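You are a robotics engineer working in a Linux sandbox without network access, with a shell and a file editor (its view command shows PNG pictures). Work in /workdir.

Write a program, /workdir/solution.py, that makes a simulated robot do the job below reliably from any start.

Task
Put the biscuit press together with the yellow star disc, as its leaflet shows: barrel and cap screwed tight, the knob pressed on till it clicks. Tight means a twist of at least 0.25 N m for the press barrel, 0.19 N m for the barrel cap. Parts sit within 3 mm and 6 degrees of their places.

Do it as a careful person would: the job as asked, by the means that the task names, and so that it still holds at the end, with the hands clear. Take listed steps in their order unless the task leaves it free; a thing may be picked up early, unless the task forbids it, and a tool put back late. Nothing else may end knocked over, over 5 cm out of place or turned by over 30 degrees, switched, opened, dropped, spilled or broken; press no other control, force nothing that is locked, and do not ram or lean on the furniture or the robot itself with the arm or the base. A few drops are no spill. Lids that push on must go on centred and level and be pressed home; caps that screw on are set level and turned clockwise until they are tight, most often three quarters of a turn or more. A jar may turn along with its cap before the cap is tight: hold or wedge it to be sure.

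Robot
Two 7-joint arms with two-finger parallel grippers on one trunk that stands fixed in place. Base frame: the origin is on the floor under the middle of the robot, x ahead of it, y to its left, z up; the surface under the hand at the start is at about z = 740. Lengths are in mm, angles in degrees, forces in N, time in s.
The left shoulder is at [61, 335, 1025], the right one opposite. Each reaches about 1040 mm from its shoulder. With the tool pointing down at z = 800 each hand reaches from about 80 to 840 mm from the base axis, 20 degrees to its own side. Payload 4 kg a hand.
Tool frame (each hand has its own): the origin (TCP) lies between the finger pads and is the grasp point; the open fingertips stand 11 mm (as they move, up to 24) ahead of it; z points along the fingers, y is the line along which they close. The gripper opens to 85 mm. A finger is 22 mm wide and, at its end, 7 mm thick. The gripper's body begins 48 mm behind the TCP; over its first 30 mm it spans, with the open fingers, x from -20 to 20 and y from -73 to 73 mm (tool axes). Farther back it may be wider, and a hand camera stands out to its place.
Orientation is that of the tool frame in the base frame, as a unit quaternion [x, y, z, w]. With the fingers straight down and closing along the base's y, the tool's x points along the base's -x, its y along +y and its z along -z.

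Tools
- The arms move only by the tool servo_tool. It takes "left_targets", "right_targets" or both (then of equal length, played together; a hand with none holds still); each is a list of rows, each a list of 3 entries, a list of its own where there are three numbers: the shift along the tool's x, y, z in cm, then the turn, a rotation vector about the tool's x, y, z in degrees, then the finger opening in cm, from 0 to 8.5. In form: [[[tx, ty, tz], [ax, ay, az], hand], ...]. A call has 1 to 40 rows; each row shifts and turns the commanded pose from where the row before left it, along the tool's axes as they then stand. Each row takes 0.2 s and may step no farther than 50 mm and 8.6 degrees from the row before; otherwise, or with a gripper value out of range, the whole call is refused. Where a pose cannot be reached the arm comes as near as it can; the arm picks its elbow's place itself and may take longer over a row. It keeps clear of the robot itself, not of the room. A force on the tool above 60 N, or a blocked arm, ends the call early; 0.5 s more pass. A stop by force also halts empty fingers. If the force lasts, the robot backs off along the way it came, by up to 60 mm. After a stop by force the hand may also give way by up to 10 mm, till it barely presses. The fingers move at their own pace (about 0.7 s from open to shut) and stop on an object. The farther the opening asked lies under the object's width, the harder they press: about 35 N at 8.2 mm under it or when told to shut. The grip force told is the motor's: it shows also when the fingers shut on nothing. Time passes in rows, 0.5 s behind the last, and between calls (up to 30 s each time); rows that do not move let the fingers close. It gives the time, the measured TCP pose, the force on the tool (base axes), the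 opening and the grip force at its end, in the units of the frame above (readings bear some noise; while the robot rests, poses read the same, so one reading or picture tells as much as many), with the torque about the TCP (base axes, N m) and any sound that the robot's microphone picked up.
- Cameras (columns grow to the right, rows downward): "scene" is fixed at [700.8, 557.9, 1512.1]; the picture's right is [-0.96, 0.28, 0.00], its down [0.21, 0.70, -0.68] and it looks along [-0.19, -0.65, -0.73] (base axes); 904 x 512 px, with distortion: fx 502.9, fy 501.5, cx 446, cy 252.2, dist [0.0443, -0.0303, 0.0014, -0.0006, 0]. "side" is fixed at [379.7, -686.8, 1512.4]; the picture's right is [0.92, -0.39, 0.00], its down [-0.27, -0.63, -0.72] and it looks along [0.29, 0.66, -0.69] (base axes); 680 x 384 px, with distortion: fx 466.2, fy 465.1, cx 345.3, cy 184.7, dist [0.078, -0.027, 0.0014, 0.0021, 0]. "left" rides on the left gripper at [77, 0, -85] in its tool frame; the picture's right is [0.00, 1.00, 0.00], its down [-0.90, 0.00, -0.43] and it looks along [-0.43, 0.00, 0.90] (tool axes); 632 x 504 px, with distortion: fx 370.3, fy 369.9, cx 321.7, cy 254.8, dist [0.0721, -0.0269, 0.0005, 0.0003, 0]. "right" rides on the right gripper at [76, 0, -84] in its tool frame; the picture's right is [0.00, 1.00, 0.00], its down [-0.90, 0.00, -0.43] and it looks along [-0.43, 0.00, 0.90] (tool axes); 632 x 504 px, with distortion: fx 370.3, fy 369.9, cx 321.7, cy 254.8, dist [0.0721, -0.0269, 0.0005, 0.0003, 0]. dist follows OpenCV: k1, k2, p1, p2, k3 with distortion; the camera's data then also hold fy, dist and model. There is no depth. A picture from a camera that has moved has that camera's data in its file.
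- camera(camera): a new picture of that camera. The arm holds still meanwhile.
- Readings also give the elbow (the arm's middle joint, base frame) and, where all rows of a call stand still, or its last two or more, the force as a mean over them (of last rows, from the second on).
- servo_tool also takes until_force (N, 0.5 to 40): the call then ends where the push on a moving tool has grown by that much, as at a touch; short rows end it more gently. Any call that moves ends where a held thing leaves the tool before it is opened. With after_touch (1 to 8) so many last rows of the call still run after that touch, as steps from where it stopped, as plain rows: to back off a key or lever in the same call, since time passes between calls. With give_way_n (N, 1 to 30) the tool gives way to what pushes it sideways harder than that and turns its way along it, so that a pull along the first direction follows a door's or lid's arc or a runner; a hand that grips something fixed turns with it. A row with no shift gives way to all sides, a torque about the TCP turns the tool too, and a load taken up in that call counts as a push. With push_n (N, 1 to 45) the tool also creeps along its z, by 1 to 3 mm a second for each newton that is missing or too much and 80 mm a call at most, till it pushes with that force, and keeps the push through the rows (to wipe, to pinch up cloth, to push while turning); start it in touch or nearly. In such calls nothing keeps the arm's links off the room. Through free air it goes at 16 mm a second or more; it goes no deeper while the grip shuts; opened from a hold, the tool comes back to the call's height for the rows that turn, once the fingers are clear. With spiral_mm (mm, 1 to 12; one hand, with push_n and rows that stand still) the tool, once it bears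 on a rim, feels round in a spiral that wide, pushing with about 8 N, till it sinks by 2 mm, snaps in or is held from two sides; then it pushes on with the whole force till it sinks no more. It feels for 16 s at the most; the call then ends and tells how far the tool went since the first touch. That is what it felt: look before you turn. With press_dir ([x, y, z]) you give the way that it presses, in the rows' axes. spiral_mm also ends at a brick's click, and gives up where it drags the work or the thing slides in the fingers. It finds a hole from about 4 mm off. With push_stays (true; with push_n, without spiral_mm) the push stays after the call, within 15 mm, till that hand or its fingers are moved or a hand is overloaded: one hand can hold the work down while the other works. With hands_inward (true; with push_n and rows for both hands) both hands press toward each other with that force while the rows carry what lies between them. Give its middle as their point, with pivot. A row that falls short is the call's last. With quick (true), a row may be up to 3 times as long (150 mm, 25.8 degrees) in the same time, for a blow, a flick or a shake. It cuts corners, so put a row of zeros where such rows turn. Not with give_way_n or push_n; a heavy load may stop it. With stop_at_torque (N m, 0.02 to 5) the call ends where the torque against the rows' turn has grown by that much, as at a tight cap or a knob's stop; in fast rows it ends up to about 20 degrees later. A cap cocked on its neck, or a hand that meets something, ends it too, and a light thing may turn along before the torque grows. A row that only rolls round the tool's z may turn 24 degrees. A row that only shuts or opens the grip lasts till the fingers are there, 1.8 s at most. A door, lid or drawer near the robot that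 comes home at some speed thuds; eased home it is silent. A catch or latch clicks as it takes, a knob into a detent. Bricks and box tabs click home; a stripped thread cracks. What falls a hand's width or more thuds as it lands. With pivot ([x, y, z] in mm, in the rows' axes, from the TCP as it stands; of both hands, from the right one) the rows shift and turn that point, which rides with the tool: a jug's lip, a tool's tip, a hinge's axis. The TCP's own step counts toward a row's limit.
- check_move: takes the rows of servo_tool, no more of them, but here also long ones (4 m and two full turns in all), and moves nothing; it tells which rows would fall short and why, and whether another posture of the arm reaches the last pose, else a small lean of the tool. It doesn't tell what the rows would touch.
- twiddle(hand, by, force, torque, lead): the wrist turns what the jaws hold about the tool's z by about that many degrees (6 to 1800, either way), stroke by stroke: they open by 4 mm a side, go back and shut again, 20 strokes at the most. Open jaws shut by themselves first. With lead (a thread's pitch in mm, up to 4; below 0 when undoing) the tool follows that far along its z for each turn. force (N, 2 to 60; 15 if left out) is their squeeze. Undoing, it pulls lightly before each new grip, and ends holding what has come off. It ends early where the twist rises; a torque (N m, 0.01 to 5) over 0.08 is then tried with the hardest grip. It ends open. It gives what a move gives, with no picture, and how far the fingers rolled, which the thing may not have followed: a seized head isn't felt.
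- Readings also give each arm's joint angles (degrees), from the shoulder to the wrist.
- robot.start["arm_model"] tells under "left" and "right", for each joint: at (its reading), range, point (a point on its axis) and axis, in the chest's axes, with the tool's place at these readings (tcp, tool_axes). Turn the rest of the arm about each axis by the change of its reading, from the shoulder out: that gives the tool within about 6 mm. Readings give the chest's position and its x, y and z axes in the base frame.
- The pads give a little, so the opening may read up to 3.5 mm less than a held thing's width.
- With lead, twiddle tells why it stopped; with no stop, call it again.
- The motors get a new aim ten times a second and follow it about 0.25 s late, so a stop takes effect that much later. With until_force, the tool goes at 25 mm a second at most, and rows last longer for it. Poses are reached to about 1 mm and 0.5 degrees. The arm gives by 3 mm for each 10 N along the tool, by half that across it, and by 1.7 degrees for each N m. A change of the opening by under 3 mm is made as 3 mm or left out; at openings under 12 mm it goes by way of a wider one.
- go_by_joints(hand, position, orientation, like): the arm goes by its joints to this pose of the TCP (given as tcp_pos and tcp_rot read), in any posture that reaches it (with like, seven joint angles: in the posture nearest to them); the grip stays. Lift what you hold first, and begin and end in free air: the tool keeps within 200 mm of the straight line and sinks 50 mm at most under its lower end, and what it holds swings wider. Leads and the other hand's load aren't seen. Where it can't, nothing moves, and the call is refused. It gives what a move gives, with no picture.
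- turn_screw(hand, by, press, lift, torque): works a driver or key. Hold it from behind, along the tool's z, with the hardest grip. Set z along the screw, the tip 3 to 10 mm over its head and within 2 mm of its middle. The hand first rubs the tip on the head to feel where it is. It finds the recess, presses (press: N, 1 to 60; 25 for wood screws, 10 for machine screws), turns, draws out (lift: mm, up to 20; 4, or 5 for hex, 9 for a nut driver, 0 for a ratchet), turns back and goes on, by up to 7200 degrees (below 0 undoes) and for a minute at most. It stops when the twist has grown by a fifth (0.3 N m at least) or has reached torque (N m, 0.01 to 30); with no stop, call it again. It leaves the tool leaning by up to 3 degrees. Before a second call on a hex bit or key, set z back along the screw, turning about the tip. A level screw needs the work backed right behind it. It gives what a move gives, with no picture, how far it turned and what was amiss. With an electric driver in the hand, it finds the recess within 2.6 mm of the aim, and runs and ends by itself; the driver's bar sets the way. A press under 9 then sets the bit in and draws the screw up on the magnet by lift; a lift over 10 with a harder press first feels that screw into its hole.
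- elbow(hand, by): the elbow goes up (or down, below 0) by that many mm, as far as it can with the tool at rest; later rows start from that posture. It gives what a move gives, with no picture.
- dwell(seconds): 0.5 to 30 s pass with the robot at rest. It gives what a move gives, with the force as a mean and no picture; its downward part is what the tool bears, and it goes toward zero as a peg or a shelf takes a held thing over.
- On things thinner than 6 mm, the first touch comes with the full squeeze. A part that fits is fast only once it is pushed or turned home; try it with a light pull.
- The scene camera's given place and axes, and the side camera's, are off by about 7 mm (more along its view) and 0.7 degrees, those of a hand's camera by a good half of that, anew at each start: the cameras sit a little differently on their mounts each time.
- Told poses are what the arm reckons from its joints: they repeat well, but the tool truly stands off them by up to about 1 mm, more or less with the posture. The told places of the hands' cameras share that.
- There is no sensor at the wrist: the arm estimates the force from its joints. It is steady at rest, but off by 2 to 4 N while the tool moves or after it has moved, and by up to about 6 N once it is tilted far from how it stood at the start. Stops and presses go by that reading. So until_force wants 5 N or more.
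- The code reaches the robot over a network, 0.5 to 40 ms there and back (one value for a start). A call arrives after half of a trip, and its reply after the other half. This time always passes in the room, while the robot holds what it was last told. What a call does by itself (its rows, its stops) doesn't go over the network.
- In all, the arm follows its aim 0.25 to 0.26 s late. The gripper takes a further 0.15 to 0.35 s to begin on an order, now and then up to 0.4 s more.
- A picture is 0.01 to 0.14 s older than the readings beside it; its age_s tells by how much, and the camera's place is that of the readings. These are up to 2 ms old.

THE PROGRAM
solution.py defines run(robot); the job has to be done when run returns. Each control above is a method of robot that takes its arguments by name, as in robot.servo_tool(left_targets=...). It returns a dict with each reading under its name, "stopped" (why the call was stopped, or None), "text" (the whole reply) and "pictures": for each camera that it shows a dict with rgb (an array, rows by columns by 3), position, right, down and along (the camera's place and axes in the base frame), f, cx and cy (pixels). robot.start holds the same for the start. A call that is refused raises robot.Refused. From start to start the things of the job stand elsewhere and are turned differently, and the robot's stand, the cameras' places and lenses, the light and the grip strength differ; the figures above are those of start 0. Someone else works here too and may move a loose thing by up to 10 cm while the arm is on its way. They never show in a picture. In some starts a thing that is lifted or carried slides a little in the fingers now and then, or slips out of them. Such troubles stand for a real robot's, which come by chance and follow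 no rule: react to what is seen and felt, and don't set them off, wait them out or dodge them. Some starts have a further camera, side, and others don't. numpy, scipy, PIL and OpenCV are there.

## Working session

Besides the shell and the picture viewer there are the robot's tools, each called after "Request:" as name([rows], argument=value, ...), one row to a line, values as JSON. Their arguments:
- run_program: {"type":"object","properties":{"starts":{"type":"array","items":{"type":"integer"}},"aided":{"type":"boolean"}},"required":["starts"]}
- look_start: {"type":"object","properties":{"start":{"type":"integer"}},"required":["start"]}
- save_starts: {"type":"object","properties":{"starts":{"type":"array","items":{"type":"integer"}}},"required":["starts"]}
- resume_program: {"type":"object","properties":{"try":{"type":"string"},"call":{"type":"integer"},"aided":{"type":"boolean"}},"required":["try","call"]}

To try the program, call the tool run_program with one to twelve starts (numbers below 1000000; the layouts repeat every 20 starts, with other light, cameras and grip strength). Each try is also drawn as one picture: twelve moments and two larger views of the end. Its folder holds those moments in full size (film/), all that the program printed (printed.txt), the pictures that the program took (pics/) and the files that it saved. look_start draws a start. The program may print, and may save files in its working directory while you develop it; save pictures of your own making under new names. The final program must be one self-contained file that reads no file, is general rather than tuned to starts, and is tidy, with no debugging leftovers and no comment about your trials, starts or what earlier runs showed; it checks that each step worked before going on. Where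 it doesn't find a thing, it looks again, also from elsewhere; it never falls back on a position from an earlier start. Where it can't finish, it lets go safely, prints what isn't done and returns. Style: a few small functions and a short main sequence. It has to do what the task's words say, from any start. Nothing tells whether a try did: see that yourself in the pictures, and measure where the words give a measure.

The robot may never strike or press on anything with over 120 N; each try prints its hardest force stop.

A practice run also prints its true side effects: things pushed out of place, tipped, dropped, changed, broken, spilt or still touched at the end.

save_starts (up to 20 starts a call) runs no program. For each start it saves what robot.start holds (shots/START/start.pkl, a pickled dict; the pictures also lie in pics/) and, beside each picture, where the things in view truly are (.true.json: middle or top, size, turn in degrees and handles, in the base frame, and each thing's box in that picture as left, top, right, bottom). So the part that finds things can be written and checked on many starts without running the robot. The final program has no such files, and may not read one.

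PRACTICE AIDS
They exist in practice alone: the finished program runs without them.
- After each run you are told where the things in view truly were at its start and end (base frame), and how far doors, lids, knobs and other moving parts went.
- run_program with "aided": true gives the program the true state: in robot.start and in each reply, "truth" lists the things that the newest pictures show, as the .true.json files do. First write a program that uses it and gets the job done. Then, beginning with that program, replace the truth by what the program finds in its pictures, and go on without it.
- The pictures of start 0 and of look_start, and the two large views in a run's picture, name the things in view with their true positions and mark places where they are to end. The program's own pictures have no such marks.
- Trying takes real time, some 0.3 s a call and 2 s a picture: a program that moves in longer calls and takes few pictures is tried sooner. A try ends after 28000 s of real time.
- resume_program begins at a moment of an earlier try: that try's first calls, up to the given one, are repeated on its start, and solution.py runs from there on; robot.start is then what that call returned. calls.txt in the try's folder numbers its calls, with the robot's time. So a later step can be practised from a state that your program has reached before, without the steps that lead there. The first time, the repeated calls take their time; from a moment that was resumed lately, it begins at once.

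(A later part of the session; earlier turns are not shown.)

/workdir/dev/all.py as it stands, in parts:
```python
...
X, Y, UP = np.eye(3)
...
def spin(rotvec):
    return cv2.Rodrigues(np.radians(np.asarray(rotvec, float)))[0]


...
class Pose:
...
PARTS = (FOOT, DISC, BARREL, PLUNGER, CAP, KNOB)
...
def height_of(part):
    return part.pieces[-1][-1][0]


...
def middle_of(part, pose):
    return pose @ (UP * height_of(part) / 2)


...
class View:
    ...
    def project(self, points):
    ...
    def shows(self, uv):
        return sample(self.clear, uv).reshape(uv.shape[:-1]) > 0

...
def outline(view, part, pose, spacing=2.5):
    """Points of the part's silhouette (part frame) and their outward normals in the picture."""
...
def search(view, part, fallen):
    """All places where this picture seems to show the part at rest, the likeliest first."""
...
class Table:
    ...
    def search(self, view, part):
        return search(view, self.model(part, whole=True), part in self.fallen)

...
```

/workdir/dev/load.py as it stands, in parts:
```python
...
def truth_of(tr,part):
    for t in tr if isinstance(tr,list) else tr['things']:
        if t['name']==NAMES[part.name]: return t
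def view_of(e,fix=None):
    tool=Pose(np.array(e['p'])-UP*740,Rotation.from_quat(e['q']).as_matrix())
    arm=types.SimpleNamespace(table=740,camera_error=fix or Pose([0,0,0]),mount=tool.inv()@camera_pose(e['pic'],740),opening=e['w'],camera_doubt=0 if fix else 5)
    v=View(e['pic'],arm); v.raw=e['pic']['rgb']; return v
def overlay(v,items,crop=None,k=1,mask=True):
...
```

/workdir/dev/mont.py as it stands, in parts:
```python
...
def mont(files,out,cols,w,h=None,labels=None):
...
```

```bash
cd /workdir; cat src/50_handling.py src/60_steps.py
```

```text
# ---------------------------------------------------------------- taking a part and putting it down

def grip_on(part, yaw, lean, height=None, over=None):
    """The tool's pose in the part's frame: fingers on both sides of the axis, leaned against it."""
    R = hand_turn(yaw, lean)
    return Pose(UP * (height or part.grip) - R[:, 2] * (fingertip(part.width) - (over or part.over)), R)


def grips_on(part, pose):
    """(extra price, grip) for all ways to take the part: from its top if it stands, else as near to that as can be."""
    def all_round(leans, *shape):
        return [grip_on(part, yaw, lean, *shape) for yaw in range(0, 360, 10) for lean in leans]

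    def across(leans, *shape):
        return [(abs(lean) / 3 + abs(skew) / 2, grip_on(part, yaw + skew, lean, *shape))
                for yaw, skew, lean in itertools.product((0, 180), (0, 8, -8), leans)]

    nearly_straight = (0, 8, -8, 16, -16, 26, -26)
    if part is DISC and not at_rest(part, pose):
        return [(3 * (8 - over), grip) for over in (8, 6, 4, 2) for grip in all_round(nearly_straight, part.grip, over)]
    if pose.axis[2] > 0.7:
        return [(0, grip) for grip in all_round((-35, -48) if part is BARREL else nearly_straight)]
    if pose.axis[2] < -0.7:
        grips = all_round((145, 132), 13, 10) if part is BARREL else all_round((135, -135), height_of(part) - 17, 11)
        return [(10, grip) for grip in grips]
    slanted = (35, -35, 48, -48, 60, -60)
    if part is BARREL:
        square = [option for height in (30, 58, 85) for option in across((90, -90), height)]
        return across((-35, -48)) + [(extra + 20, grip) for extra, grip in across((35, 48, 60, -60)) + square]
    return across(slanted, 70, 4) + across(slanted, 45, 4) if part is PLUNGER else across(slanted, 17, 11)


def opening_for(part):
    return min(part.width + (16 if part is DISC else 26), 85)


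def ways_to_take(table, part, pose, points):
    """Options to take the part that lies so. The barrel's ends look alike, so either may be taken for its top."""
    poses, options = [pose] + [pose @ END_FOR_END] * (part is BARREL and not table.ends_known), []
    for pose in poses:
        for arm, (extra, grip) in itertools.product(table.arms, grips_on(part, pose)):
            tool = pose @ grip
            if arm.part in (None, part) and tool.axis[2] < -0.3:
                cost = extra + price(arm, tool, hand_boxes(opening_for(part)), points)
                options.append((cost, arm, [arm.drawn_in(tool.shifted(UP * 55)), tool], pose, grip))
    return options


def pick(table, part):
    """Takes the part off the table and gives the arm that holds it."""
    options = ways_to_take(table, part, table.places[part], table.obstacles([part]))
    arm, (above, planned), table.places[part], grip = table.choose(options, f'take the {part.name}')
    table.go(arm, above, opening_for(part))
    tool = table.find(arm, part) @ grip
    if apart(tool, planned) > 25:
        raise Trouble(f'the {part.name} does not lie as it did')
    arm.move(arm.drawn_in(tool.shifted(UP * 28)))
    arm.move(tool, step=5, until_force=10)
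    arm.trim(tool, 0.8)
    if apart(arm.pose, table.find(arm, part, least=0.4) @ grip) > 5:
        raise Trouble(f'the {part.name} is not between the fingers')
    arm.fingers(part.width - 9)
    if not arm.grips(part.width):
        raise Trouble(f'the fingers did not close on the {part.name}')
    pose = table.places.pop(part)
    arm.part, arm.hold, arm.hold_unsure = part, arm.pose.inv() @ pose, part is DISC and not at_rest(part, pose)
    if part is DISC and pose.p[2] > 18:
        table.clutter = np.concatenate([table.clutter, pose @ rings([(-5, 20)], 16)])
    arm.hold = arm.hold.turned(swing(arm.hold.axis, arm.hold.axis * [1, 0, 1]), arm.pinch).shifted(-Y * arm.pinch[1])
    arm.rise(25)
    return arm


def measure_hold(arm, view):
    """Finds how the part now sits in the fingers."""
    part, tool = arm.part, view.tool
    held, best = tool @ arm.hold, Sight(None, 0, 0)
    for tilt, drop in itertools.product((0, 6, -6, 14, -14, 25, -25), (0, 6)):
        guess = held.turned(tool.R[:, 1] * tilt, tool @ arm.pinch).shifted(-UP * drop)
        sight = fit(view, part, guess, [4, 0.6, 4, 0.6, 5, 0.6], tool.R, reach=9)
        best = max(best, sight, key=score_of)
        if best.score > 0.8:
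            break
    if best.score > 0.4:
        arm.hold = tool.inv() @ best.pose
    arm.hold_unsure = best.score <= 0.4


def carrying(arm, spot, yaw, axis=-UP):
    """The tool's pose that has the held part's underside at the spot; upright, unless another axis is asked for."""
    R = hand_turn(yaw) @ spin(swing(arm.hold.axis, axis))
    return Pose(spot - R @ arm.hold.p, R)


def free_spots(table, but=()):
    """(price, spot) for bare spots in front of the robot, the roomiest first."""
    points = flat(table.obstacles(but))
    spots = [np.array([x, y, 0.0]) for x in range(400, 620, 20) for y in range(-200, 201, 20)]
    room = [np.linalg.norm(points - spot, axis=1).min(initial=150) for spot in spots]
    return sorted(((1500 / (r + 1) + np.linalg.norm(spot - [480, 0, 0]) / 15, spot) for r, spot in zip(room, spots)),
                  key=lambda entry: entry[0])


def set_down(table, arm, spots):
    """Stands the held part on one of the (price, spot) entries. If it can't stand, it is laid ready for a better grip."""
    part, points, options = arm.part, table.obstacles(), []
    upright = angle(arm.hold.axis, -UP) < 72
    axis, z = (-UP, 0) if upright else (X * np.sign(arm.hold.axis[0]), radius_of(part))

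    def resting(tool):
        pose = tool @ arm.hold
        return Pose(flat(pose.p) + UP * z, spin(UP * bearing(pose.axis)) @ spin(Y * 90 * (not upright)))

    for (extra, spot), yaw in itertools.product(spots, range(0, 360, 20)):
        tool = carrying(arm, spot + UP * (z + 2), yaw, axis)
        cost = extra + price(arm, tool, arm.boxes(), points)
        if cost < np.inf and not upright:
            cost += min(way[0] for way in ways_to_take(table, part, resting(tool), points))
        options.append((cost, arm, [tool.shifted(UP * 25), tool], spot, yaw))
    _, (above, _), spot, yaw = table.choose(options, f'set the {part.name} down')
    table.go(arm, above)
    view = table.look(arm)
    if upright and not arm.camera_doubt:
        measure_hold(arm, view)
    arm.move(carrying(arm, spot + UP * (z + 18), yaw, axis))
    arm.lower(arm.pose.p[2] - 16, 24)
    table.places[part] = resting(arm.pose)
    arm.let_go(part.width + 24)
    arm.rise(45)


def put_aside(table, arm):
    set_down(table, arm, free_spots(table)[:48:6])


def well_held(arm):
    """Whether the part is held from above, so that the camera shows its underside."""
    return not arm.hold_unsure and angle(arm.hold.axis, -UP) < (56 if arm.part is BARREL and arm.hold.axis[0] < 0 else 32)


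def fetch(table, part):
    """Gives an arm that holds the part well, which may take putting it down and a new grip."""
    arm = next((arm for arm in table.arms if arm.part is part), None)
    if arm and arm.tangled:
        put_aside(table, arm)
    for _ in range(4):
        arm = arm if arm and arm.part else pick(table, part)
        if well_held(arm):
            return arm
        put_aside(table, arm)
    raise Trouble(f'the {part.name} can not be held well')


# ---------------------------------------------------------------- the steps

# entry: height of the part's underside where it meets the press; loose: where it comes to rest before it is made fast,
# give or take play; top: height to be felt when it is home, with the fingers open by feeler; twist: N m to tighten it.
Joint = namedtuple('Joint', 'entry loose play top feeler twist')
JOINTS = {DISC: Joint(25, 12, 0, 17, 0, 0), BARREL: Joint(28, 21.8, 1.6, 132, 36, 0.38),
          PLUNGER: Joint(132, 17, 15, 164, 0, 0), CAP: Joint(164, 127, 10, 136, 36, 0.32),
          KNOB: Joint(164, 155, 4.5, 183, 0, 0)}
RIM = 25


def upright_at(table, arms, spot, opening, what):
    """An arm and a clear pose for it with the fingers straight down at the spot."""
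    tools, points = [Pose(spot, hand_turn(yaw)) for yaw in range(0, 360, 15)], table.obstacles([FOOT] + table.fitted)
    arm, (tool,) = table.choose([(price(arm, tool, hand_boxes(opening), points), arm, [tool])
                                 for arm in arms for tool in tools], what)
    return arm, tool


def feel_table(table, arm):
    """Touches the bare table to learn its height as this arm reckons it."""
    _, tool = upright_at(table, [arm], free_spots(table)[0][1] + UP * 45, 0, 'feel the table')
    table.go(arm, tool, 0)
    arm.lower(fingertip(0) + 2, 40)
    height = arm.pose.p[2] - fingertip(0)
    arm.rise(30)
    if abs(height) > 15:
        raise Trouble('the table is not felt where it is seen')
    arm.table += height


def holds_on_foot(table, spot, but):
    """Options to hold the foot from the side, low enough to leave the top to the other hand."""
    points, options = table.obstacles(but), []
    for arm, heading in itertools.product(table.arms, range(30, 150, 10)):
        R = hand_turn(180 - arm.sign * heading, 66)
        tool = Pose(spot + UP * 17.5 - 14 * R[:, 2], R)
        back = tool.shifted(-65 * tool.axis)
        cost = price(arm, tool, hand_boxes(76), points) + price(arm, back, hand_boxes(76), points)
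        options.append((cost / 2, arm, [back, tool]))
    return options


def place_foot(table):
    """Stands the empty foot where both arms get at it and nothing is in their way, unless it is there."""
    if table.fitted or table.site and FOOT in table.places and np.linalg.norm(table.places[FOOT].p - table.site.p) < 20:
        return
    spots = [(extra + abs(spot[1]) / 15 + min(hold[0] for hold in holds_on_foot(table, spot, [FOOT, DISC, BARREL])), spot)
             for extra, spot in free_spots(table, [FOOT])[:40]]
    set_down(table, fetch(table, FOOT), sorted(spots, key=lambda entry: entry[0])[:3])
    table.site = table.places[FOOT]


def calibrate(table, arm):
    """Learns how the hand's camera really sits, from views of the foot from all round."""
    place_foot(table)
    sightings, shift = [], (0, 25, -25, 45)[len(table.unlucky) % 4]
    for roll, height, aside in ((60, 140, 60), (60, 55, 0), (150, 70, -35), (240, 55, 0), (240, 140, 60)):
        foot = table.places[FOOT].p
        R = hand_turn(bearing(foot - arm.shoulder) + arm.sign * (roll + shift))
        tool = Pose(foot + UP * height + R[:, 1] * aside, R)
        while gap(hand_boxes(85), tool, table.obstacles()) < 15:
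            tool = tool.shifted(UP * 10)
        table.go(arm, tool, 85)
        view = table.look(arm)
        pose = table.see(arm, view, FOOT)
        sightings.append((table.unblocked(view, arm, FOOT, pose), pose))
    error, table.places[FOOT], residual = camera_error_from(sightings)
    if residual > 2.5:
        raise Trouble('the views of the foot do not agree')
    arm.camera_error, arm.camera_doubt = error, 0


def feel_in(arm, foot, yaw):
    """Lowers the held part into the press, trying spots round its axis till the part goes in.

    A barrel that stops high everywhere stays: its thread has caught, and the foot has come along to each spot.
    """
    joint = JOINTS[arm.part]
    hops = [0 * X, 0 * X] + [spin(UP * (a + 20 * r)) @ X * r for r in (1.5, 3) for a in range(0, 360, 60)]
    for turn, hop in enumerate(hops):
        if turn:
            arm.rise(joint.entry + 3 - (arm.pose @ arm.hold).p[2])
        if turn == 1 and arm.part is BARREL:
            measure_hold(arm, arm.look())
        start = carrying(arm, foot + hop + UP * (joint.entry + 3), yaw)
        arm.move(start, step=5, until_force=10)
        arm.trim(start)
        home = start.p[2] - 3 - (joint.entry - joint.loose)
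        if arm.lower(home + joint.play, start.p[2] - home + 5):
            break
    else:
        if arm.part is not BARREL:
            raise Trouble(f'the {arm.part.name} does not go in')
    arm.rise(0.8)


def dip_in(arm, foot, yaw):
    """The fingers don't fit into the foot: dips one edge of the disc in and slides it against the wall, to drop from there."""
    tool = carrying(arm, foot + UP * (RIM + 3), yaw, np.array([np.copysign(0.31, arm.hold.axis[0]), 0, -0.95]))
    tool = tool.shifted(UP * max(RIM + 1 - (tool @ corners(hand_boxes(DISC.width)))[:, 2].min(), 0))
    ahead = unit(flat(tool.R @ arm.hold.axis))
    arm.move(tool.shifted(UP * 8 - ahead * 5))
    arm.move(tool.shifted(-ahead * 5), step=3, until_force=10)
    arm.trim(tool.shifted(-ahead * 5), 0.7)
    arm.move(tool.shifted(ahead * 6), step=1.5, until_force=10)


def insert(table, part):
    """Brings the part over the press, sees how it sits in the fingers, lowers it and lets go of it there."""
    arm, joint, options = fetch(table, part), JOINTS[part], []
    foot, points = table.places[FOOT].p, table.obstacles([FOOT] + table.fitted)
    for yaw, side in itertools.product(range(0, 360, 15), (65, -65)):
        home = carrying(arm, foot + UP * joint.loose, yaw)
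        aside = carrying(arm, foot + UP * (joint.entry + 25), yaw).shifted(flat(home.R @ [-20, side, -110]))
        cost = price(arm, home, arm.boxes(), points) + price(arm, aside, arm.boxes(), points)
        options.append((cost, arm, [aside, home], yaw))
    _, (aside, _), yaw = table.choose(options, f'bring the {part.name} to the press')
    table.go(arm, aside)
    view = table.look(arm)
    measure_hold(arm, view)
    if not well_held(arm):
        raise Trouble(f'the {part.name} does not sit well in the fingers')
    planned, foot = foot, table.see(arm, view, FOOT).p
    if np.linalg.norm(foot - planned) > 20:
        raise Trouble('the foot has moved')
    arm.move(carrying(arm, foot + UP * (joint.entry + 12), yaw))
    (dip_in if part is DISC else feel_in)(arm, foot, yaw)
    arm.let_go(part.width + 14)
    table.fitted.append(part)
    arm.rise(40)


def feel_top(table, part, force=6):
    """Presses on the top of the press and tells by how much it stands too high."""
    joint = JOINTS[part]
    level = joint.top + fingertip(joint.feeler)
    clear = max(joint.top, 164 * (PLUNGER in table.fitted), RIM) + 40
    arm, tool = upright_at(table, table.arms, table.places[FOOT].p + UP * (clear + 24), 36, 'feel the press')
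    table.go(arm, tool, 60)
    over = Pose(table.find(arm, FOOT).p + UP * (clear + 10), tool.R)
    arm.asked = joint.feeler
    arm.move(over)
    arm.fingers(joint.feeler)
    arm.lower(level + joint.loose - part.seat + 1.2, arm.pose.p[2] - level + 6)
    if force > 6:
        arm.touch(30, force)
    height = arm.pose.p[2] - level
    arm.rise(clear - joint.top)
    return height


def centre(table, part, off):
    """Closes the fingers round a part that is caught on the press from three sides, so that it drops in."""
    spot = table.places[FOOT].p + UP * max(part.seat + off, RIM) + grip_on(part, 0, 0).p
    arm, tool = upright_at(table, table.arms, spot, 76, f'centre the {part.name}')
    table.go(arm, tool.shifted(UP * 50), part.width + 20)
    tool = Pose(table.find(arm, FOOT).p + UP * spot[2], tool.R)
    for turn in (0, 60, -60):
        arm.move(tool.turned(UP * turn, tool.p), step=5, until_force=10)
        arm.trim(tool)
        arm.fingers(part.width - 5)
        arm.fingers(part.width + 20)
    arm.rise(50)


def twist_tight(table, turner, holder, part):
    """Turns the part till it stops, then on in small steps till the holding hand feels the whole twist."""
    twist, start, joint = JOINTS[part].twist, turner.pose, turner.joints[6]
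    for _ in range(4):
        turner.reply = turner.robot.twiddle(hand=turner.side, by=1200, force=20, torque=twist - 0.05, lead=2.5)
        turner.asked = turner.opening
        table.threaded |= 'the twist' in turner.reply['text']
        turner.unwind(joint)
        turner.move(start)
        turner.trim(start)
        turner.fingers(0)
        rest = holder.torque()
        felt = any(not turner.send([[[0, 0, 0], [0, 0, 0.75], 0]] * 2) and rest - holder.torque() > twist for _ in range(12))
        turner.fingers(part.width + 14)
        turner.move(start)
        if felt:
            return
    raise Trouble(f'the {part.name} does not get tight')


def screw(table, part):
    """One hand holds the foot while the other screws the part tight from above."""
    options, foot = [], table.places[FOOT].p
    height = JOINTS[part].top + (3 if part is BARREL else 7)
    for (cost, holder, poses), flip in itertools.product(holds_on_foot(table, foot, [FOOT] + table.fitted), (45, 225)):
        turner, yaw = table.other(holder), bearing(poses[1].axis) + flip
        sweep = [Pose(foot + UP * height, hand_turn(yaw - by)) for by in (0, 65, 130)]
        cost += max(price(turner, tool, hand_boxes(72), table.obstacles([FOOT] + table.fitted)) for tool in sweep)
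        options.append((cost, holder, poses, sweep[0]))
    holder, (back, side), top = table.choose(options, f'hold the foot for the {part.name}')
    turner = table.other(holder)
    table.go(turner, top.shifted(UP * 75), 76)
    moved = table.find(turner, FOOT).p - foot
    top, back, side = top.shifted(moved), back.shifted(moved), side.shifted(moved)
    table.together = True
    table.go(holder, back, 76)
    off = table.find(holder, FOOT).p - foot - moved
    if np.linalg.norm(off) > 8:
        raise Trouble('the foot has moved')
    side = side.shifted(side.R[:, 1] * (off @ side.R[:, 1]))
    holder.move(side, step=8, until_force=12)
    holder.trim(side, 0.8)
    holder.fingers(0)
    if not holder.grips(FOOT.width):
        raise Trouble('the fingers did not close on the foot')
    turner.move(top.shifted(UP * 40))
    turner.move(top, step=6, until_force=10)
    turner.trim(top)
    twist_tight(table, turner, holder, part)
    withdraw(table)


def withdraw(table):
    """Opens the empty hands and draws them back along their fingers, the upper one first."""
    for arm in sorted(table.arms, key=lambda arm: -arm.pose.p[2]):
        if arm.part and not arm.grips(arm.part.width):
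            spot = flat((arm.pose @ arm.hold).p)
            if FOOT in table.places and np.linalg.norm(spot - table.places[FOOT].p) < 20:
                table.fitted.append(arm.part)
            else:
                table.lose(arm.part, spot)
            table.fallen.add(arm.part)
            arm.part = None
        if arm.pose.p[2] < 230:
            if not arm.part:
                arm.let_go(max(arm.asked, arm.opening + 14))
            arm.send(arm.rows([arm.drawn_in(arm.pose.shifted(65 * (UP if arm.part else -arm.pose.axis)))], step=20))
    table.together = False


def fit_part(table, part):
    """Puts the part in, feels that it sits, makes it fast in the way that it takes and feels that it is home."""
    joint = JOINTS[part]
    place_foot(table)
    if part not in table.fitted:
        table.arms[0].clicked = table.arms[1].clicked = False
        insert(table, part)
    off = feel_top(table, part)
    if off < -2.5:
        table.fitted.remove(part)
        table.lose(part, table.places[FOOT].p)
        table.fallen.add(part)
        raise Trouble(f'the {part.name} is not in the press')
    if part is BARREL and off < 2.4 and not table.threaded:
        table.fitted.remove(part)
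        table.places[part], table.ends_known = table.seat(part) @ END_FOR_END, True
        raise Trouble('the barrel does not meet the thread, so its other end goes down')
    if off > joint.loose - part.seat + 2:
        centre(table, part, off)
        raise Trouble(f'the {part.name} was caught {off:.0f} mm over its place')
    if joint.twist:
        screw(table, part)
    if joint.loose > part.seat and abs(feel_top(table, part, 28 if part is KNOB else 6)) > 2:
        raise Trouble(f'the {part.name} has not gone home')
    if part is KNOB and not any(arm.clicked for arm in table.arms):
        raise Trouble('the knob has not clicked')


def attempt(table, step, *arguments):
    """Does a step; after a trouble it draws back, finds everything anew and tries again in another way."""
    table.unlucky = []
    for turn in range(10):
        try:
            if turn:
                withdraw(table)
            if table.missing():
                table.survey()
            return step(table, *arguments)
        except table.troubles as trouble:
            print(f'Trouble: {trouble}.')
            table.unlucky += table.chosen
    raise Trouble


def stand_back(table):
    """Puts down what is still held and takes both hands away."""
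    with contextlib.suppress(*table.troubles):
        withdraw(table)
    for arm in table.arms:
        with contextlib.suppress(*table.troubles):
            if arm.part:
                put_aside(table, arm)
        with contextlib.suppress(*table.troubles):
            table.park(arm)


def run(robot):
    table, to_do = Table(robot), list(PARTS[1:])
    with contextlib.suppress(*table.troubles):
        for arm in table.arms:
            arm.untangle()
        for step, arm in itertools.product((feel_table, calibrate), table.arms):
            attempt(table, step, arm)
        while to_do:
            attempt(table, fit_part, to_do[0])
            to_do.pop(0)
    stand_back(table)
    print(f'Not done: {", ".join(part.name for part in to_do)}.' if to_do else 'The press is put together.')
```

```bash
cd /workdir/dev; cat data.py; echo ------; cat t3.py; echo ------; cat footer.py; echo ------; cat exp.py; echo -----; cat v.py; echo ----; cat build.sh; cat lg.sh; cat sum.py; cat mont.py; cat ed.py
```

```text
import pickle,json,numpy as np,glob
def pictures():
    out=[]
    for s in range(20):
        st=pickle.load(open(f'/workdir/shots/{s}/start.pkl','rb'))
        tr={}
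        for f in glob.glob(f'/workdir/shots/{s}/pics/*.true.json'):
            for t in json.load(open(f))['things']: tr[(t['name'],tuple(t['centre']))]=t
        for side in ('left','right'):
            out.append(dict(tag=f's{s}{side[0]}',side=side,pic=st['pictures'][side],p=np.array(st[side+'_tcp_pos']),q=st[side+'_tcp_rot'],w=st[side+'_gripper_width'],truth=list(tr.values())))
    from scipy.spatial.transform import Rotation as Rot
    for s in (18,38,58):
        for i,e in enumerate(pickle.load(open(f'/workdir/runs/013_start{s}/log.pkl','rb'))):
            out.append(dict(tag=f'r{s}_{i}',side=e['side'],pic=e['pic'],p=e['p'],q=Rot.from_matrix(e['R']).as_quat(),w=e['w'],truth=e['truth'],name=e['name']))
    return out
------
from load import *
from data import pictures
import time,pickle,mont
P=pictures()[:40]
rows=[]; bad=[]
t0=time.time()
for e in P:
    v=view_of(e)
    for part in PARTS:
        t=truth_of(e['truth'],part)
        c=np.array(t['centre'])-UP*740
        R=spin(UP*t['yaw'])@spin(Y*t['tilt']); tp=Pose(c-R[:,2]*height_of(part)/2,R)
        vis=v.shows(v.project(tp@outline(v,part,tp)[0])).mean() if len(outline(v,part,tp)[0]) else 0
        ss=search(v,part,False)
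        hit=[s for s in ss if np.linalg.norm((middle_of(part,s.pose)-c)[:2])<15]; miss=[s for s in ss if s not in hit]
        hs=max([s.score for s in hit],default=0); ms=max([s.score for s in miss],default=0)
        rows.append((e['tag'],part.name,vis,hs,ms))
        if vis>0.7 and hs<0.6: bad.append((f"{e['tag']} {part.name} low {hs:.2f}",overlay(v,[(part,hit[0].pose if hit else tp)],25,3)))
        if ms>0.55: bad.append((f"{e['tag']} {part.name} FALSE {ms:.2f}",overlay(v,[(part,miss[0].pose)],25,3)))
print(time.time()-t0)
for part in PARTS:
    r=[x for x in rows if x[1]==part.name]
    print(part.name,'true',np.sort([x[3] for x in r if x[2]>0.7]),'\n   false',np.sort([x[4] for x in r])[-8:])
if bad: mont.mont([b[1] for b in bad[:48]],'/workdir/dev/m1.png',8,240,240,[b[0] for b in bad])
------


# ================= development logging (not part of the final program) =================
import time as _time, pickle as _pickle, traceback as _tb
np.set_printoptions(precision=1, suppress=True, linewidth=220)
_NAMES={'foot':'biscuit press foot','press':'biscuit press foot','yellow disc':'yellow star disc','barrel':'press barrel','plunger':'press plunger','cap':'barrel cap','knob':'plunger knob'}
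class _D: t=0; truth=[]; log=None; views=[]; depth=0; n=0; calls=0; table=None
def _L(*a):
    if _D.log is None: _D.log=open('log.txt','w')
    print('%6.1f c%d'%(_D.t,_D.calls),'  '*_D.depth,*a,file=_D.log,flush=True)
def _tr(part):
    for t in _D.truth:
        if t['name']==_NAMES[part.name]: return t
def _cmp(part,pose):
    t=_tr(part)
    if not t: return ''
    p=[q for q in PARTS if _NAMES[q.name]==t['name']][0]
    return 'err %s true %s tilt %s yaw %s'%(middle_of(p,pose)+UP*740-t['centre'],t['centre'],t['tilt'],t['yaw'])
def _ps(p): return '%s yaw %.0f lean %.1f'%(p.p,bearing(spin(swing(p.axis,-UP))@-p.R[:,0]),angle(p.axis,-UP))
_STD=('time','left_','right_','chest','right joints','left joints')
def _extra(r): return ' | '.join(l for l in r['text'].split('\n') if not l.startswith(_STD))[:400]
class _Robot:
    def __init__(s,r): s._r=r; s.start=r.start; s.Refused=r.Refused
    def __getattr__(s,k):
        f=getattr(s._r,k)
        def g(**kw):
            try: r=f(**kw)
            except s.Refused as e: _L('REFUSED',k,e); raise
            _D.calls+=1
            if 'time' in r: _D.t=r['time']
            if k=='camera':
                _D.truth=r.get('truth') or []
                if isinstance(_D.truth,dict): _D.truth=_D.truth['things']
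            elif k=='check_move':
                if 'every row is in reach' not in r['text']: _L('check',list(kw)[0][:1],r['text'].replace('\n',' ')[:260])
            else:
                sd='left' if 'left_targets' in kw or kw.get('hand')=='left' else 'right'
                if k=='dwell': _L('dwell T',r['left_ft_torque'],r['right_ft_torque'],'F',r['left_wrist_force'],r['right_wrist_force'],_extra(r))
                else:
                    p=Pose(np.array(r[sd+'_tcp_pos'])-UP*740,Rotation.from_quat(r[sd+'_tcp_rot']).as_matrix())
                    _L('.',sd[0].upper(),k[:5],len(kw.get(sd+'_targets',[])),{a:b for a,b in kw.items() if 'targets' not in a and a not in('hand','position','orientation','like')} or '',_ps(p),'w',r[sd+'_gripper_width'],'F',r[sd+'_wrist_force'],'J',np.array(r[sd+'_joint angles']).round().astype(int),'ez',round(r[sd+'_elbow'][2]-740),_extra(r).replace('the force on the tool changed by as much as was asked; the commanded pose now','force')[:300])
            return r
        return g
def _wrap(owner,name,before=None,after=None):
    f=owner[name] if isinstance(owner,dict) else getattr(owner,name)
    def g(*a,**k):
        if before: _L('>',name,before(*a,**k))
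        _D.depth+=bool(before)
        try: r=f(*a,**k)
        except Trouble as e:
            if not hasattr(e,'seen'): e.seen=1; _L('TROUBLE in',name,e)
            raise
        finally: _D.depth-=bool(before)
        if after:
            m=after(r,*a,**k)
            if m is not None: _L('=',name,m)
        return r
    if isinstance(owner,dict): owner[name]=g
    else: setattr(owner,name,g)
def _nm(*a,**k): return ' '.join(getattr(x,'name',getattr(x,'side','')) for x in a if isinstance(x,(Part,Arm)))
_G=globals()
for _n in ('pick','set_down','feel_table','place_foot','calibrate','insert','screw','withdraw','fit_part','centre'): _wrap(_G,_n,_nm)
_wrap(_G,'feel_top',_nm,lambda r,*a:'%.1f'%r)
_wrap(Table,'survey',_nm,lambda r,t,*a:'; '.join('%s %s ax %s'%(p.name,q.p,q.axis) for p,q in t.places.items())+' clutter %d'%len(t.clutter))
_wrap(Table,'lose',None,lambda r,t,p,near:'LOST %s %s'%(p.name,near))
_wrap(Table,'see',None,lambda r,t,arm,v,p,*a:'%s %s score %.2f share %.2f %s'%(p.name,r.p,_D.last.score,_D.last.share,_cmp(p,r)))
def _keep(r,*a): _D.last=r
_wrap(_G,'refit',None,_keep)
def _keepfit(r,*a,**k): _D.fits.append(r.score)
_D.fits=[]
_wrap(_G,'fit',None,_keepfit)
def _mh0(arm,v): _D.fits=[]; _D.h0=arm.hold; return ''
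_wrap(_G,'measure_hold',_mh0,lambda r,arm,v:'%s moved %s (underside %s) turned %s scores %s %s'%(arm.part.name,arm.hold@(UP*arm.part.grip)-_D.h0@(UP*arm.part.grip),arm.hold.p-_D.h0.p,swing(_D.h0.axis,arm.hold.axis),' '.join('%.2f'%x for x in _D.fits),_cmp(arm.part,v.tool@arm.hold)))
_wrap(_G,'camera_error_from',None,lambda r,*a:'%s %s foot %s res %.2f'%(r[0].p,np.round(rotvec_of(r[0].R),2).tolist(),r[1].p,r[2]))
_View=View.__init__
def _view(self,picture,arm):
    _View(self,picture,arm)
    t=_D.table
    e=dict(n=len(_D.views),call=_D.calls,side=arm.side,pic={k:v for k,v in picture.items() if k!='rgb'},png=cv2.imencode('.png',picture['rgb'])[1].tobytes(),table=arm.table,w=arm.opening,error=(arm.camera_error.p,arm.camera_error.R),mount=(arm.mount.p,arm.mount.R),doubt=arm.camera_doubt,truth=_D.truth,part=arm.part and arm.part.name,hold=arm.part and (arm.hold.p,arm.hold.R),places={p.name:(q.p,q.R) for p,q in t.places.items()},fitted=[p.name for p in t.fitted])
    _D.views.append(e); _L('view',e['n'],arm.side)
View.__init__=_view
_Table=Table.__init__
def _table(self,robot): _D.table=self; self.places={}; self.fitted=[]; _Table(self,robot)
Table.__init__=_table
_run=run
def run(robot):
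    t0=_time.process_time()
    try: _run(_Robot(robot))
    except Exception: _L(_tb.format_exc()); print(_tb.format_exc()[-700:])
    finally:
        _pickle.dump(_D.views,open('views.pkl','wb')); print('t=%.0f calls=%d views=%d cpu=%.0f'%(_D.t,_D.calls,len(_D.views),_time.process_time()-t0))
------
import random as _rnd
_done=set(); _DROP=(FOOT,DISC,PLUNGER,CAP,KNOB)
_send=Arm.send
def _dropping(self,rows,**stops):
    if self.part in _DROP and self.part not in _done and len(rows)>=7 and not stops:
        _done.add(self.part); r=_rnd.Random(int(self.pose.p[0]*100)); k=r.randrange(2,len(rows))
        z=[[0,0,0],[0,0,0],8.5]
        rows=rows[:k]+[[q[0],q[1],8.5] for q in rows[k:k+3]]+[z]
        self.reply=self.robot.servo_tool(**{self.side+'_targets':rows[-40:]})
        print('dropped',self.part.name,self.pose.p.round()); _L('DROPPED',self.part.name)
        return _send(self,[[[0,0,0],[0,0,0],self.asked/10]]) or _send(self,[[[0,0,0],[0,0,0],self.asked/10]])
    return _send(self,rows,**stops)
Arm.send=_dropping
-----
"""Loads the logged views of a run."""
from load import *
import pickle, mont
BY={p.name:p for p in PARTS}
def views(run):
    out=[]
    for e in pickle.load(open(f'/workdir/runs/{run}/views.pkl','rb')):
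        rgb=cv2.imdecode(np.frombuffer(e['png'],np.uint8),1)
        arm=types.SimpleNamespace(table=e['table'],camera_error=Pose(*e['error']),mount=Pose(*e['mount']),opening=e['w'],camera_doubt=e['doubt'])
        v=View(dict(e['pic'],rgb=rgb),arm); v.raw=rgb; v.e=e
        v.places={BY[k]:Pose(*q) for k,q in e['places'].items()}; v.part=BY.get(e['part']); v.hold=Pose(*e['hold']) if e['hold'] else None
        out.append(v)
    return out
def show(run,ns,cols=3,w=632):
    V=views(run); ims=[]
    for n in ns:
        v=V[n]; items=[(p,q) for p,q in v.places.items() if in_view(v,p,q)>0.3]+([(v.part,v.tool@v.hold)] if v.part else [])
        ims.append(overlay(v,items,mask=False))
    mont.mont(ims,'/workdir/dev/m1.png',cols,w,int(w*504/632),ns)
def load_view(e):
    rgb=cv2.imdecode(np.frombuffer(e['png'],np.uint8),1)
    arm=types.SimpleNamespace(table=e['table'],camera_error=Pose(*e['error']),mount=Pose(*e['mount']),opening=e['w'],camera_doubt=e['doubt'])
    v=View(dict(e['pic'],rgb=rgb),arm); v.raw=rgb; v.e=e
    v.places={BY[k]:Pose(*q) for k,q in e['places'].items()}; v.part=BY.get(e['part']); v.hold=Pose(*e['hold']) if e['hold'] else None
    return v
if __name__=='__main__':
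    show(sys.argv[1],[int(a) for a in sys.argv[2:]])
----
#!/bin/bash
# build.sh [final] [extra.py]: concatenates the pieces into solution.py
cd /workdir
cat src/[0-9]*.py > solution.py
if [ "$1" != final ]; then cat dev/footer.py "$@" >> solution.py; fi
python3 -c "import solution" && wc -l solution.py; rm -rf __pycache__
#!/bin/bash
# lg.sh run [from-pattern] [lines] [width]: the log, compact
f=/workdir/runs/$1/log.txt
sed -n "/${2:-view 0 }/,\$p" $f | sed -e 's/stopped in row \([0-9]*\) (\(left\|right\) hand): force lies on the row.s line, as far along as the tool got/STOP \1/' -e "s/{'until_force': \([0-9]*\)}/uf\1/" -e 's/  */ /g' -e 's/ servo / /' | head -${3:-100} | cut -c1-${4:-200}
import sys,re,glob,numpy as np
for f in sorted(glob.glob('/workdir/runs/%s*/log.txt'%sys.argv[1])):
    L=open(f).read().split('\n'); J=[];flips=0;last={}
    for l in L:
        m=re.search(r'\. ([LR]) .* J \[([^\]]*)\]',l)
        if m:
            j=np.array(m[2].split(),float); J.append(j)
            if j[5]<0 and last.get(m[1],1)>0: flips+=1
            last[m[1]]=j[5] or 1
    J=np.array(J[2:])
    print(f.split('/')[-2],'flips',flips,'minJ6 %d maxJ3 %d maxJ7 %d'%(J[:,5].min(),abs(J[:,2]).max(),abs(J[:,6]).max()),'goj',sum('go_by' in l for l in L)-2,'checks',sum(' check ' in l for l in L),'stops',sum('passed its limit' in l or 'blocked' in l for l in L), 'hops',sum(1 for l in L if 'thud' in l))
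    for l in L:
        if 'TROUBLE' in l or 'REFUSED' in l or 'passed its limit' in l or 'blocked' in l or 'thud' in l or 'LOST' in l: print('    ',re.sub(' +',' ',l)[:110] if 'thud' not in l else l[:14]+' thud')
import sys,cv2,numpy as np
def mont(files,out,cols,w,h=None,labels=None):
    ims=[]
    for i,f in enumerate(files):
        im=cv2.imread(f) if isinstance(f,str) else f
        if im is None: im=np.zeros((100,100,3),np.uint8)
        hh=h or int(w*0.75)
        s=min(w/im.shape[1],hh/im.shape[0])
        im=cv2.resize(im,None,fx=s,fy=s,interpolation=cv2.INTER_AREA if s<1 else cv2.INTER_CUBIC)
        c=np.zeros((hh,w,3),np.uint8); c[:min(hh,im.shape[0]),:min(w,im.shape[1])]=im[:hh,:w]
        if labels: cv2.putText(c,str(labels[i]),(4,16),0,0.55,(0,0,255),2)
        ims.append(c)
    while len(ims)%cols: ims.append(np.zeros_like(ims[0]))
    cv2.imwrite(out,np.vstack([np.hstack(ims[i:i+cols]) for i in range(0,len(ims),cols)]))
if __name__=='__main__':
    import os
    mont(sys.argv[4:],sys.argv[1],int(sys.argv[2]),int(sys.argv[3]),labels=[os.path.basename(f) for f in sys.argv[4:]])
import os; os.chdir('/workdir')
g='src/10_geometry.py'; v='src/20_vision.py'; a='src/30_arm.py'; t='src/40_table.py'; h='src/50_handling.py'; s='src/60_steps.py'; f='dev/footer.py'
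def sub(f,a,b,n=1):
    s=open(f).read(); assert s.count(a)>=1,(f,a); assert n==0 or s.count(a)==1,('many',f,a); open(f,'w').write(s.replace(a,b))
def between(f,a,b,new):
    s=open(f).read(); i=s.index(a); j=s.index(b,i+1) if b else len(s); open(f,'w').write(s[:i]+new+s[j:])
```

```bash
cd /workdir/dev; cat load.py; ls ../shots | wc -l; python3 - <<'E'
import json
d=json.load(open('/workdir/shots/201/pics/000_left.true.json')) if __import__('os').path.exists('/workdir/shots/201/pics/000_left.true.json') else None
print(json.dumps(d)[:1800])
E
ls ../shots/201/pics
```

```text
import glob,sys,types
sys.path.insert(0,'/workdir/dev')
S=types.ModuleType('S')
exec(compile(''.join(open(f).read() for f in sorted(glob.glob('/workdir/src/[0-9]*.py'))),'/workdir/dev/all.py','exec'),S.__dict__)
open('/workdir/dev/all.py','w').write(''.join(open(f).read() for f in sorted(glob.glob('/workdir/src/[0-9]*.py'))))
globals().update({k:v for k,v in S.__dict__.items() if not k.startswith('__')})
np.set_printoptions(precision=2,suppress=True,linewidth=200)
NAMES={'foot':'biscuit press foot','yellow disc':'yellow star disc','barrel':'press barrel','plunger':'press plunger','cap':'barrel cap','knob':'plunger knob'}
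def truth_of(tr,part):
    for t in tr if isinstance(tr,list) else tr['things']:
        if t['name']==NAMES[part.name]: return t
def view_of(e,fix=None):
    tool=Pose(np.array(e['p'])-UP*740,Rotation.from_quat(e['q']).as_matrix())
    arm=types.SimpleNamespace(table=740,camera_error=fix or Pose([0,0,0]),mount=tool.inv()@camera_pose(e['pic'],740),opening=e['w'],camera_doubt=0 if fix else 5)
    v=View(e['pic'],arm); v.raw=e['pic']['rgb']; return v
def overlay(v,items,crop=None,k=1,mask=True):
    im=v.raw[...,::-1].copy()
    if mask: im[(v.clear==0)]=im[(v.clear==0)]*0.7+np.array([60,0,0])
    x0=y0=0
    if crop is not None:
        uv=np.concatenate([v.project(p@body_of(part)) for part,p in items]); x0,y0=np.maximum(uv.min(0)-crop,0).astype(int); x1,y1=np.maximum(uv.max(0)+crop,[x0+5,y0+5]).astype(int); im=im[y0:y1,x0:x1]
        if im.size==0: return np.zeros((10,10,3),np.uint8)
    im=cv2.resize(im,None,fx=k,fy=k,interpolation=cv2.INTER_CUBIC)
    for part,p in items:
        pts,n,e,seen,sharp=edges(v,part,p,2); uv=v.project(p@pts); good=sharp&(np.abs(misfit(v,p,pts,n,e))<1)
        for q,g,s in zip(uv,good,seen):
            cv2.circle(im,tuple(int(round(a)) for a in (q-[x0,y0]+0.5)*k-0.5),1 if k>1 else 0,(0,255,0) if g else (0,0,255) if s else (255,0,0),-1)
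    return im
140
{"time_s": 0.0, "things": [{"name": "biscuit press foot", "centre": [612.0, -165.0, 752.0], "size": [58.0, 58.0, 25.0], "yaw": 78.0, "tilt": 0, "foot_top_z": [740.0, 765.0], "box": [-3, 228, 41, 293]}, {"name": "yellow star disc", "centre": [681.0, -310.0, 761.0], "size": [47.0, 47.0, 5.0], "yaw": 81.0, "tilt": 0, "foot_top_z": [759.0, 764.0]}, {"name": "press plunger", "centre": [687.0, -221.0, 813.0], "size": [39.0, 39.0, 147.0], "yaw": -102.0, "tilt": 0, "foot_top_z": [740.0, 887.0], "box": [-4, 315, 0, 329]}, {"name": "press barrel", "centre": [437.0, -1.0, 763.0], "size": [47.0, 47.0, 115.0], "yaw": 48.0, "tilt": 90, "foot_top_z": [740.0, 787.0], "box": [23, -6, 209, 137]}, {"name": "barrel cap", "centre": [617.0, -8.0, 750.0], "size": [57.0, 57.0, 20.0], "yaw": -42.0, "tilt": 0, "foot_top_z": [740.0, 760.0], "box": [136, 234, 199, 290]}, {"name": "plunger knob", "centre": [763.0, -28.0, 754.0], "size": [36.0, 36.0, 29.0], "yaw": 108.0, "tilt": 0, "foot_top_z": [740.0, 769.0]}, {"name": "pressing block", "centre": [580.0, 335.0, 752.0], "size": [48.0, 48.0, 24.0], "yaw": 90.0, "tilt": 0, "foot_top_z": [740.0, 764.0], "box": [489, 203, 554, 258]}, {"name": "pink flower disc", "centre": [604.0, -298.0, 761.0], "size": [47.0, 47.0, 5.0], "yaw": 81.0, "tilt": 0, "foot_top_z": [759.0, 764.0]}, {"name": "pressing block", "centre": [670.0, 335.0, 752.0], "size": [48.0, 48.0, 24.0], "yaw": 90.0, "tilt": 0, "foot_top_z": [740.0, 764.0], "box": [473, 285, 530, 335]}, {"name": "disc rest", "centre": [681.0, -310.0, 749.0], "size": [210.0, 52.0, 19.0], "yaw": 171.0, "tilt": 0, "foot_top_z": [740.0, 759.0]}, {"name": "thrust collar", "centre": [755.0, 335.0, 744.0], "size": [30.0, 30.0, 9.0], "yaw": 90.0, "tilt": 0, "foot_top_z": [740.0, 749.0]}, {"name": "strainer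 plate", "cen
000_left.json
000_left.png
000_left.true.json
000_right.json
000_right.png
000_right.true.json
000_scene.json
000_scene.png
000_scene.true.json
000_side.json
000_side.png
000_side.true.json
```

```bash
cd /workdir/dev; export OMP_NUM_THREADS=1 OPENBLAS_NUM_THREADS=1
cat > data2.py <<'E'
import pickle,json,numpy as np,glob,os
STARTS=sorted(int(s) for s in os.listdir('/workdir/shots'))
def pics(s):
    st=pickle.load(open(f'/workdir/shots/{s}/start.pkl','rb'))
    tr={}
    for f in glob.glob(f'/workdir/shots/{s}/pics/*.true.json'):
        for t in json.load(open(f))['things']: tr[(t['name'],tuple(t['centre']))]=t
    return [dict(tag=f'{s}{side[0]}',side=side,pic=st['pictures'][side],p=np.array(st[side+'_tcp_pos']),q=st[side+'_tcp_rot'],w=st[side+'_gripper_width'],truth=list(tr.values())) for side in ('left','right')]
E
cat > t21.py <<'E'
# scores of true and false sights per part on all saved starts -> pickle
from load import *
from data2 import *
import time,pickle,sys
from multiprocessing import Pool
which=[p for p in PARTS if p.name.split()[-1] in sys.argv[2:]] or PARTS
def job(s):
    rows=[]
    for e in pics(s):
        v=view_of(e)
        for part in which:
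            t=truth_of(e['truth'],part)
            if not t: continue
            c=np.array(t['centre'])-UP*740
            R=spin(UP*t['yaw'])@spin(Y*t['tilt']); tp=Pose(c-R[:,2]*height_of(part)/2,R)
            o=outline(v,part,tp)[0]
            vis=v.shows(v.project(tp@o)).mean() if len(o) else 0
            ss=search(v,part,False)
            hit=[s for s in ss if np.linalg.norm((middle_of(part,s.pose)-c)[:2])<15]; miss=[s for s in ss if s not in hit]
            hs=max([s.score for s in hit],default=0); ms=max([s.score for s in miss],default=0)
            rows.append(dict(tag=e['tag'],part=part.name,vis=vis,hs=hs,ms=ms,
              low=overlay(v,[(part,hit[0].pose if hit else tp)],25,3) if vis>0.7 and hs<0.7 else None,
              false=overlay(v,[(part,miss[0].pose)],25,3) if ms>0.55 else None))
    return rows
if __name__=='__main__':
    t0=time.time()
    with Pool(2) as p: R=sum(p.map(job,STARTS,chunksize=2),[])
    pickle.dump(R,open(f'/tmp/{sys.argv[1]}.pkl','wb')); print(time.time()-t0)
    for part in which:
        r=[x for x in R if x['part']==part.name]; tr=np.sort([x['hs'] for x in r if x['vis']>0.7])
        print(part.name,'n',len(tr),'<.3:',(tr<.3).sum(),'<.68:',(tr<.68).sum(),'<.8:',(tr<.8).sum(),'false',np.sort([x['ms'] for x in r])[-10:])
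E
timeout 570 python3 t21.py base
```

```text
521.880068063736
foot n 191 <.3: 0 <.68: 0 <.8: 0 false [0.   0.   0.   0.   0.   0.26 0.27 0.54 0.63 0.71]
yellow disc n 144 <.3: 5 <.68: 5 <.8: 6 false [0.88 0.92 0.96 0.96 0.96 0.96 0.97 0.98 0.98 1.  ]
barrel n 143 <.3: 2 <.68: 4 <.8: 13 false [0.65 0.66 0.68 0.68 0.7  0.71 0.71 0.72 0.72 0.72]
plunger n 123 <.3: 1 <.68: 4 <.8: 10 false [0.76 0.77 0.77 0.79 0.8  0.82 0.82 0.85 0.91 0.97]
cap n 169 <.3: 1 <.68: 1 <.8: 3 false [0.89 0.91 0.93 0.94 0.96 0.98 0.99 0.99 1.   1.  ]
knob n 160 <.3: 1 <.68: 5 <.8: 13 false [0.77 0.78 0.78 0.79 0.82 0.86 0.89 0.89 0.95 1.  ]
```

```bash
cd /workdir/dev; cat > t22.py <<'E'
import pickle,sys,mont
R=pickle.load(open(f'/tmp/{sys.argv[1]}.pkl','rb'))
kind=sys.argv[2]; thr=float(sys.argv[3]); parts=sys.argv[4:]
R=[x for x in R if not parts or x['part'].split()[-1] in parts]
if kind=='low': b=[(f"{x['tag']} {x['part'].split()[-1]} {x['hs']:.2f}",x['low']) for x in R if x['low'] is not None and x['hs']<thr]
else: b=[(f"{x['tag']} {x['part'].split()[-1]} {x['ms']:.2f}",x['false']) for x in sorted(R,key=lambda x:(x['part'],-x['ms'])) if x['false'] is not None and x['ms']>thr]
print(len(b))
mont.mont([q[1] for q in b[:48]],'/workdir/dev/m1.png' if kind=='low' else '/workdir/dev/m2.png',8 if len(b)>24 else 6,200 if len(b)>24 else 250,200 if len(b)>24 else 250,[q[0] for q in b])
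E
python3 t22.py base low 0.7; python3 t22.py base false 0.78
```

```text
22
71
```

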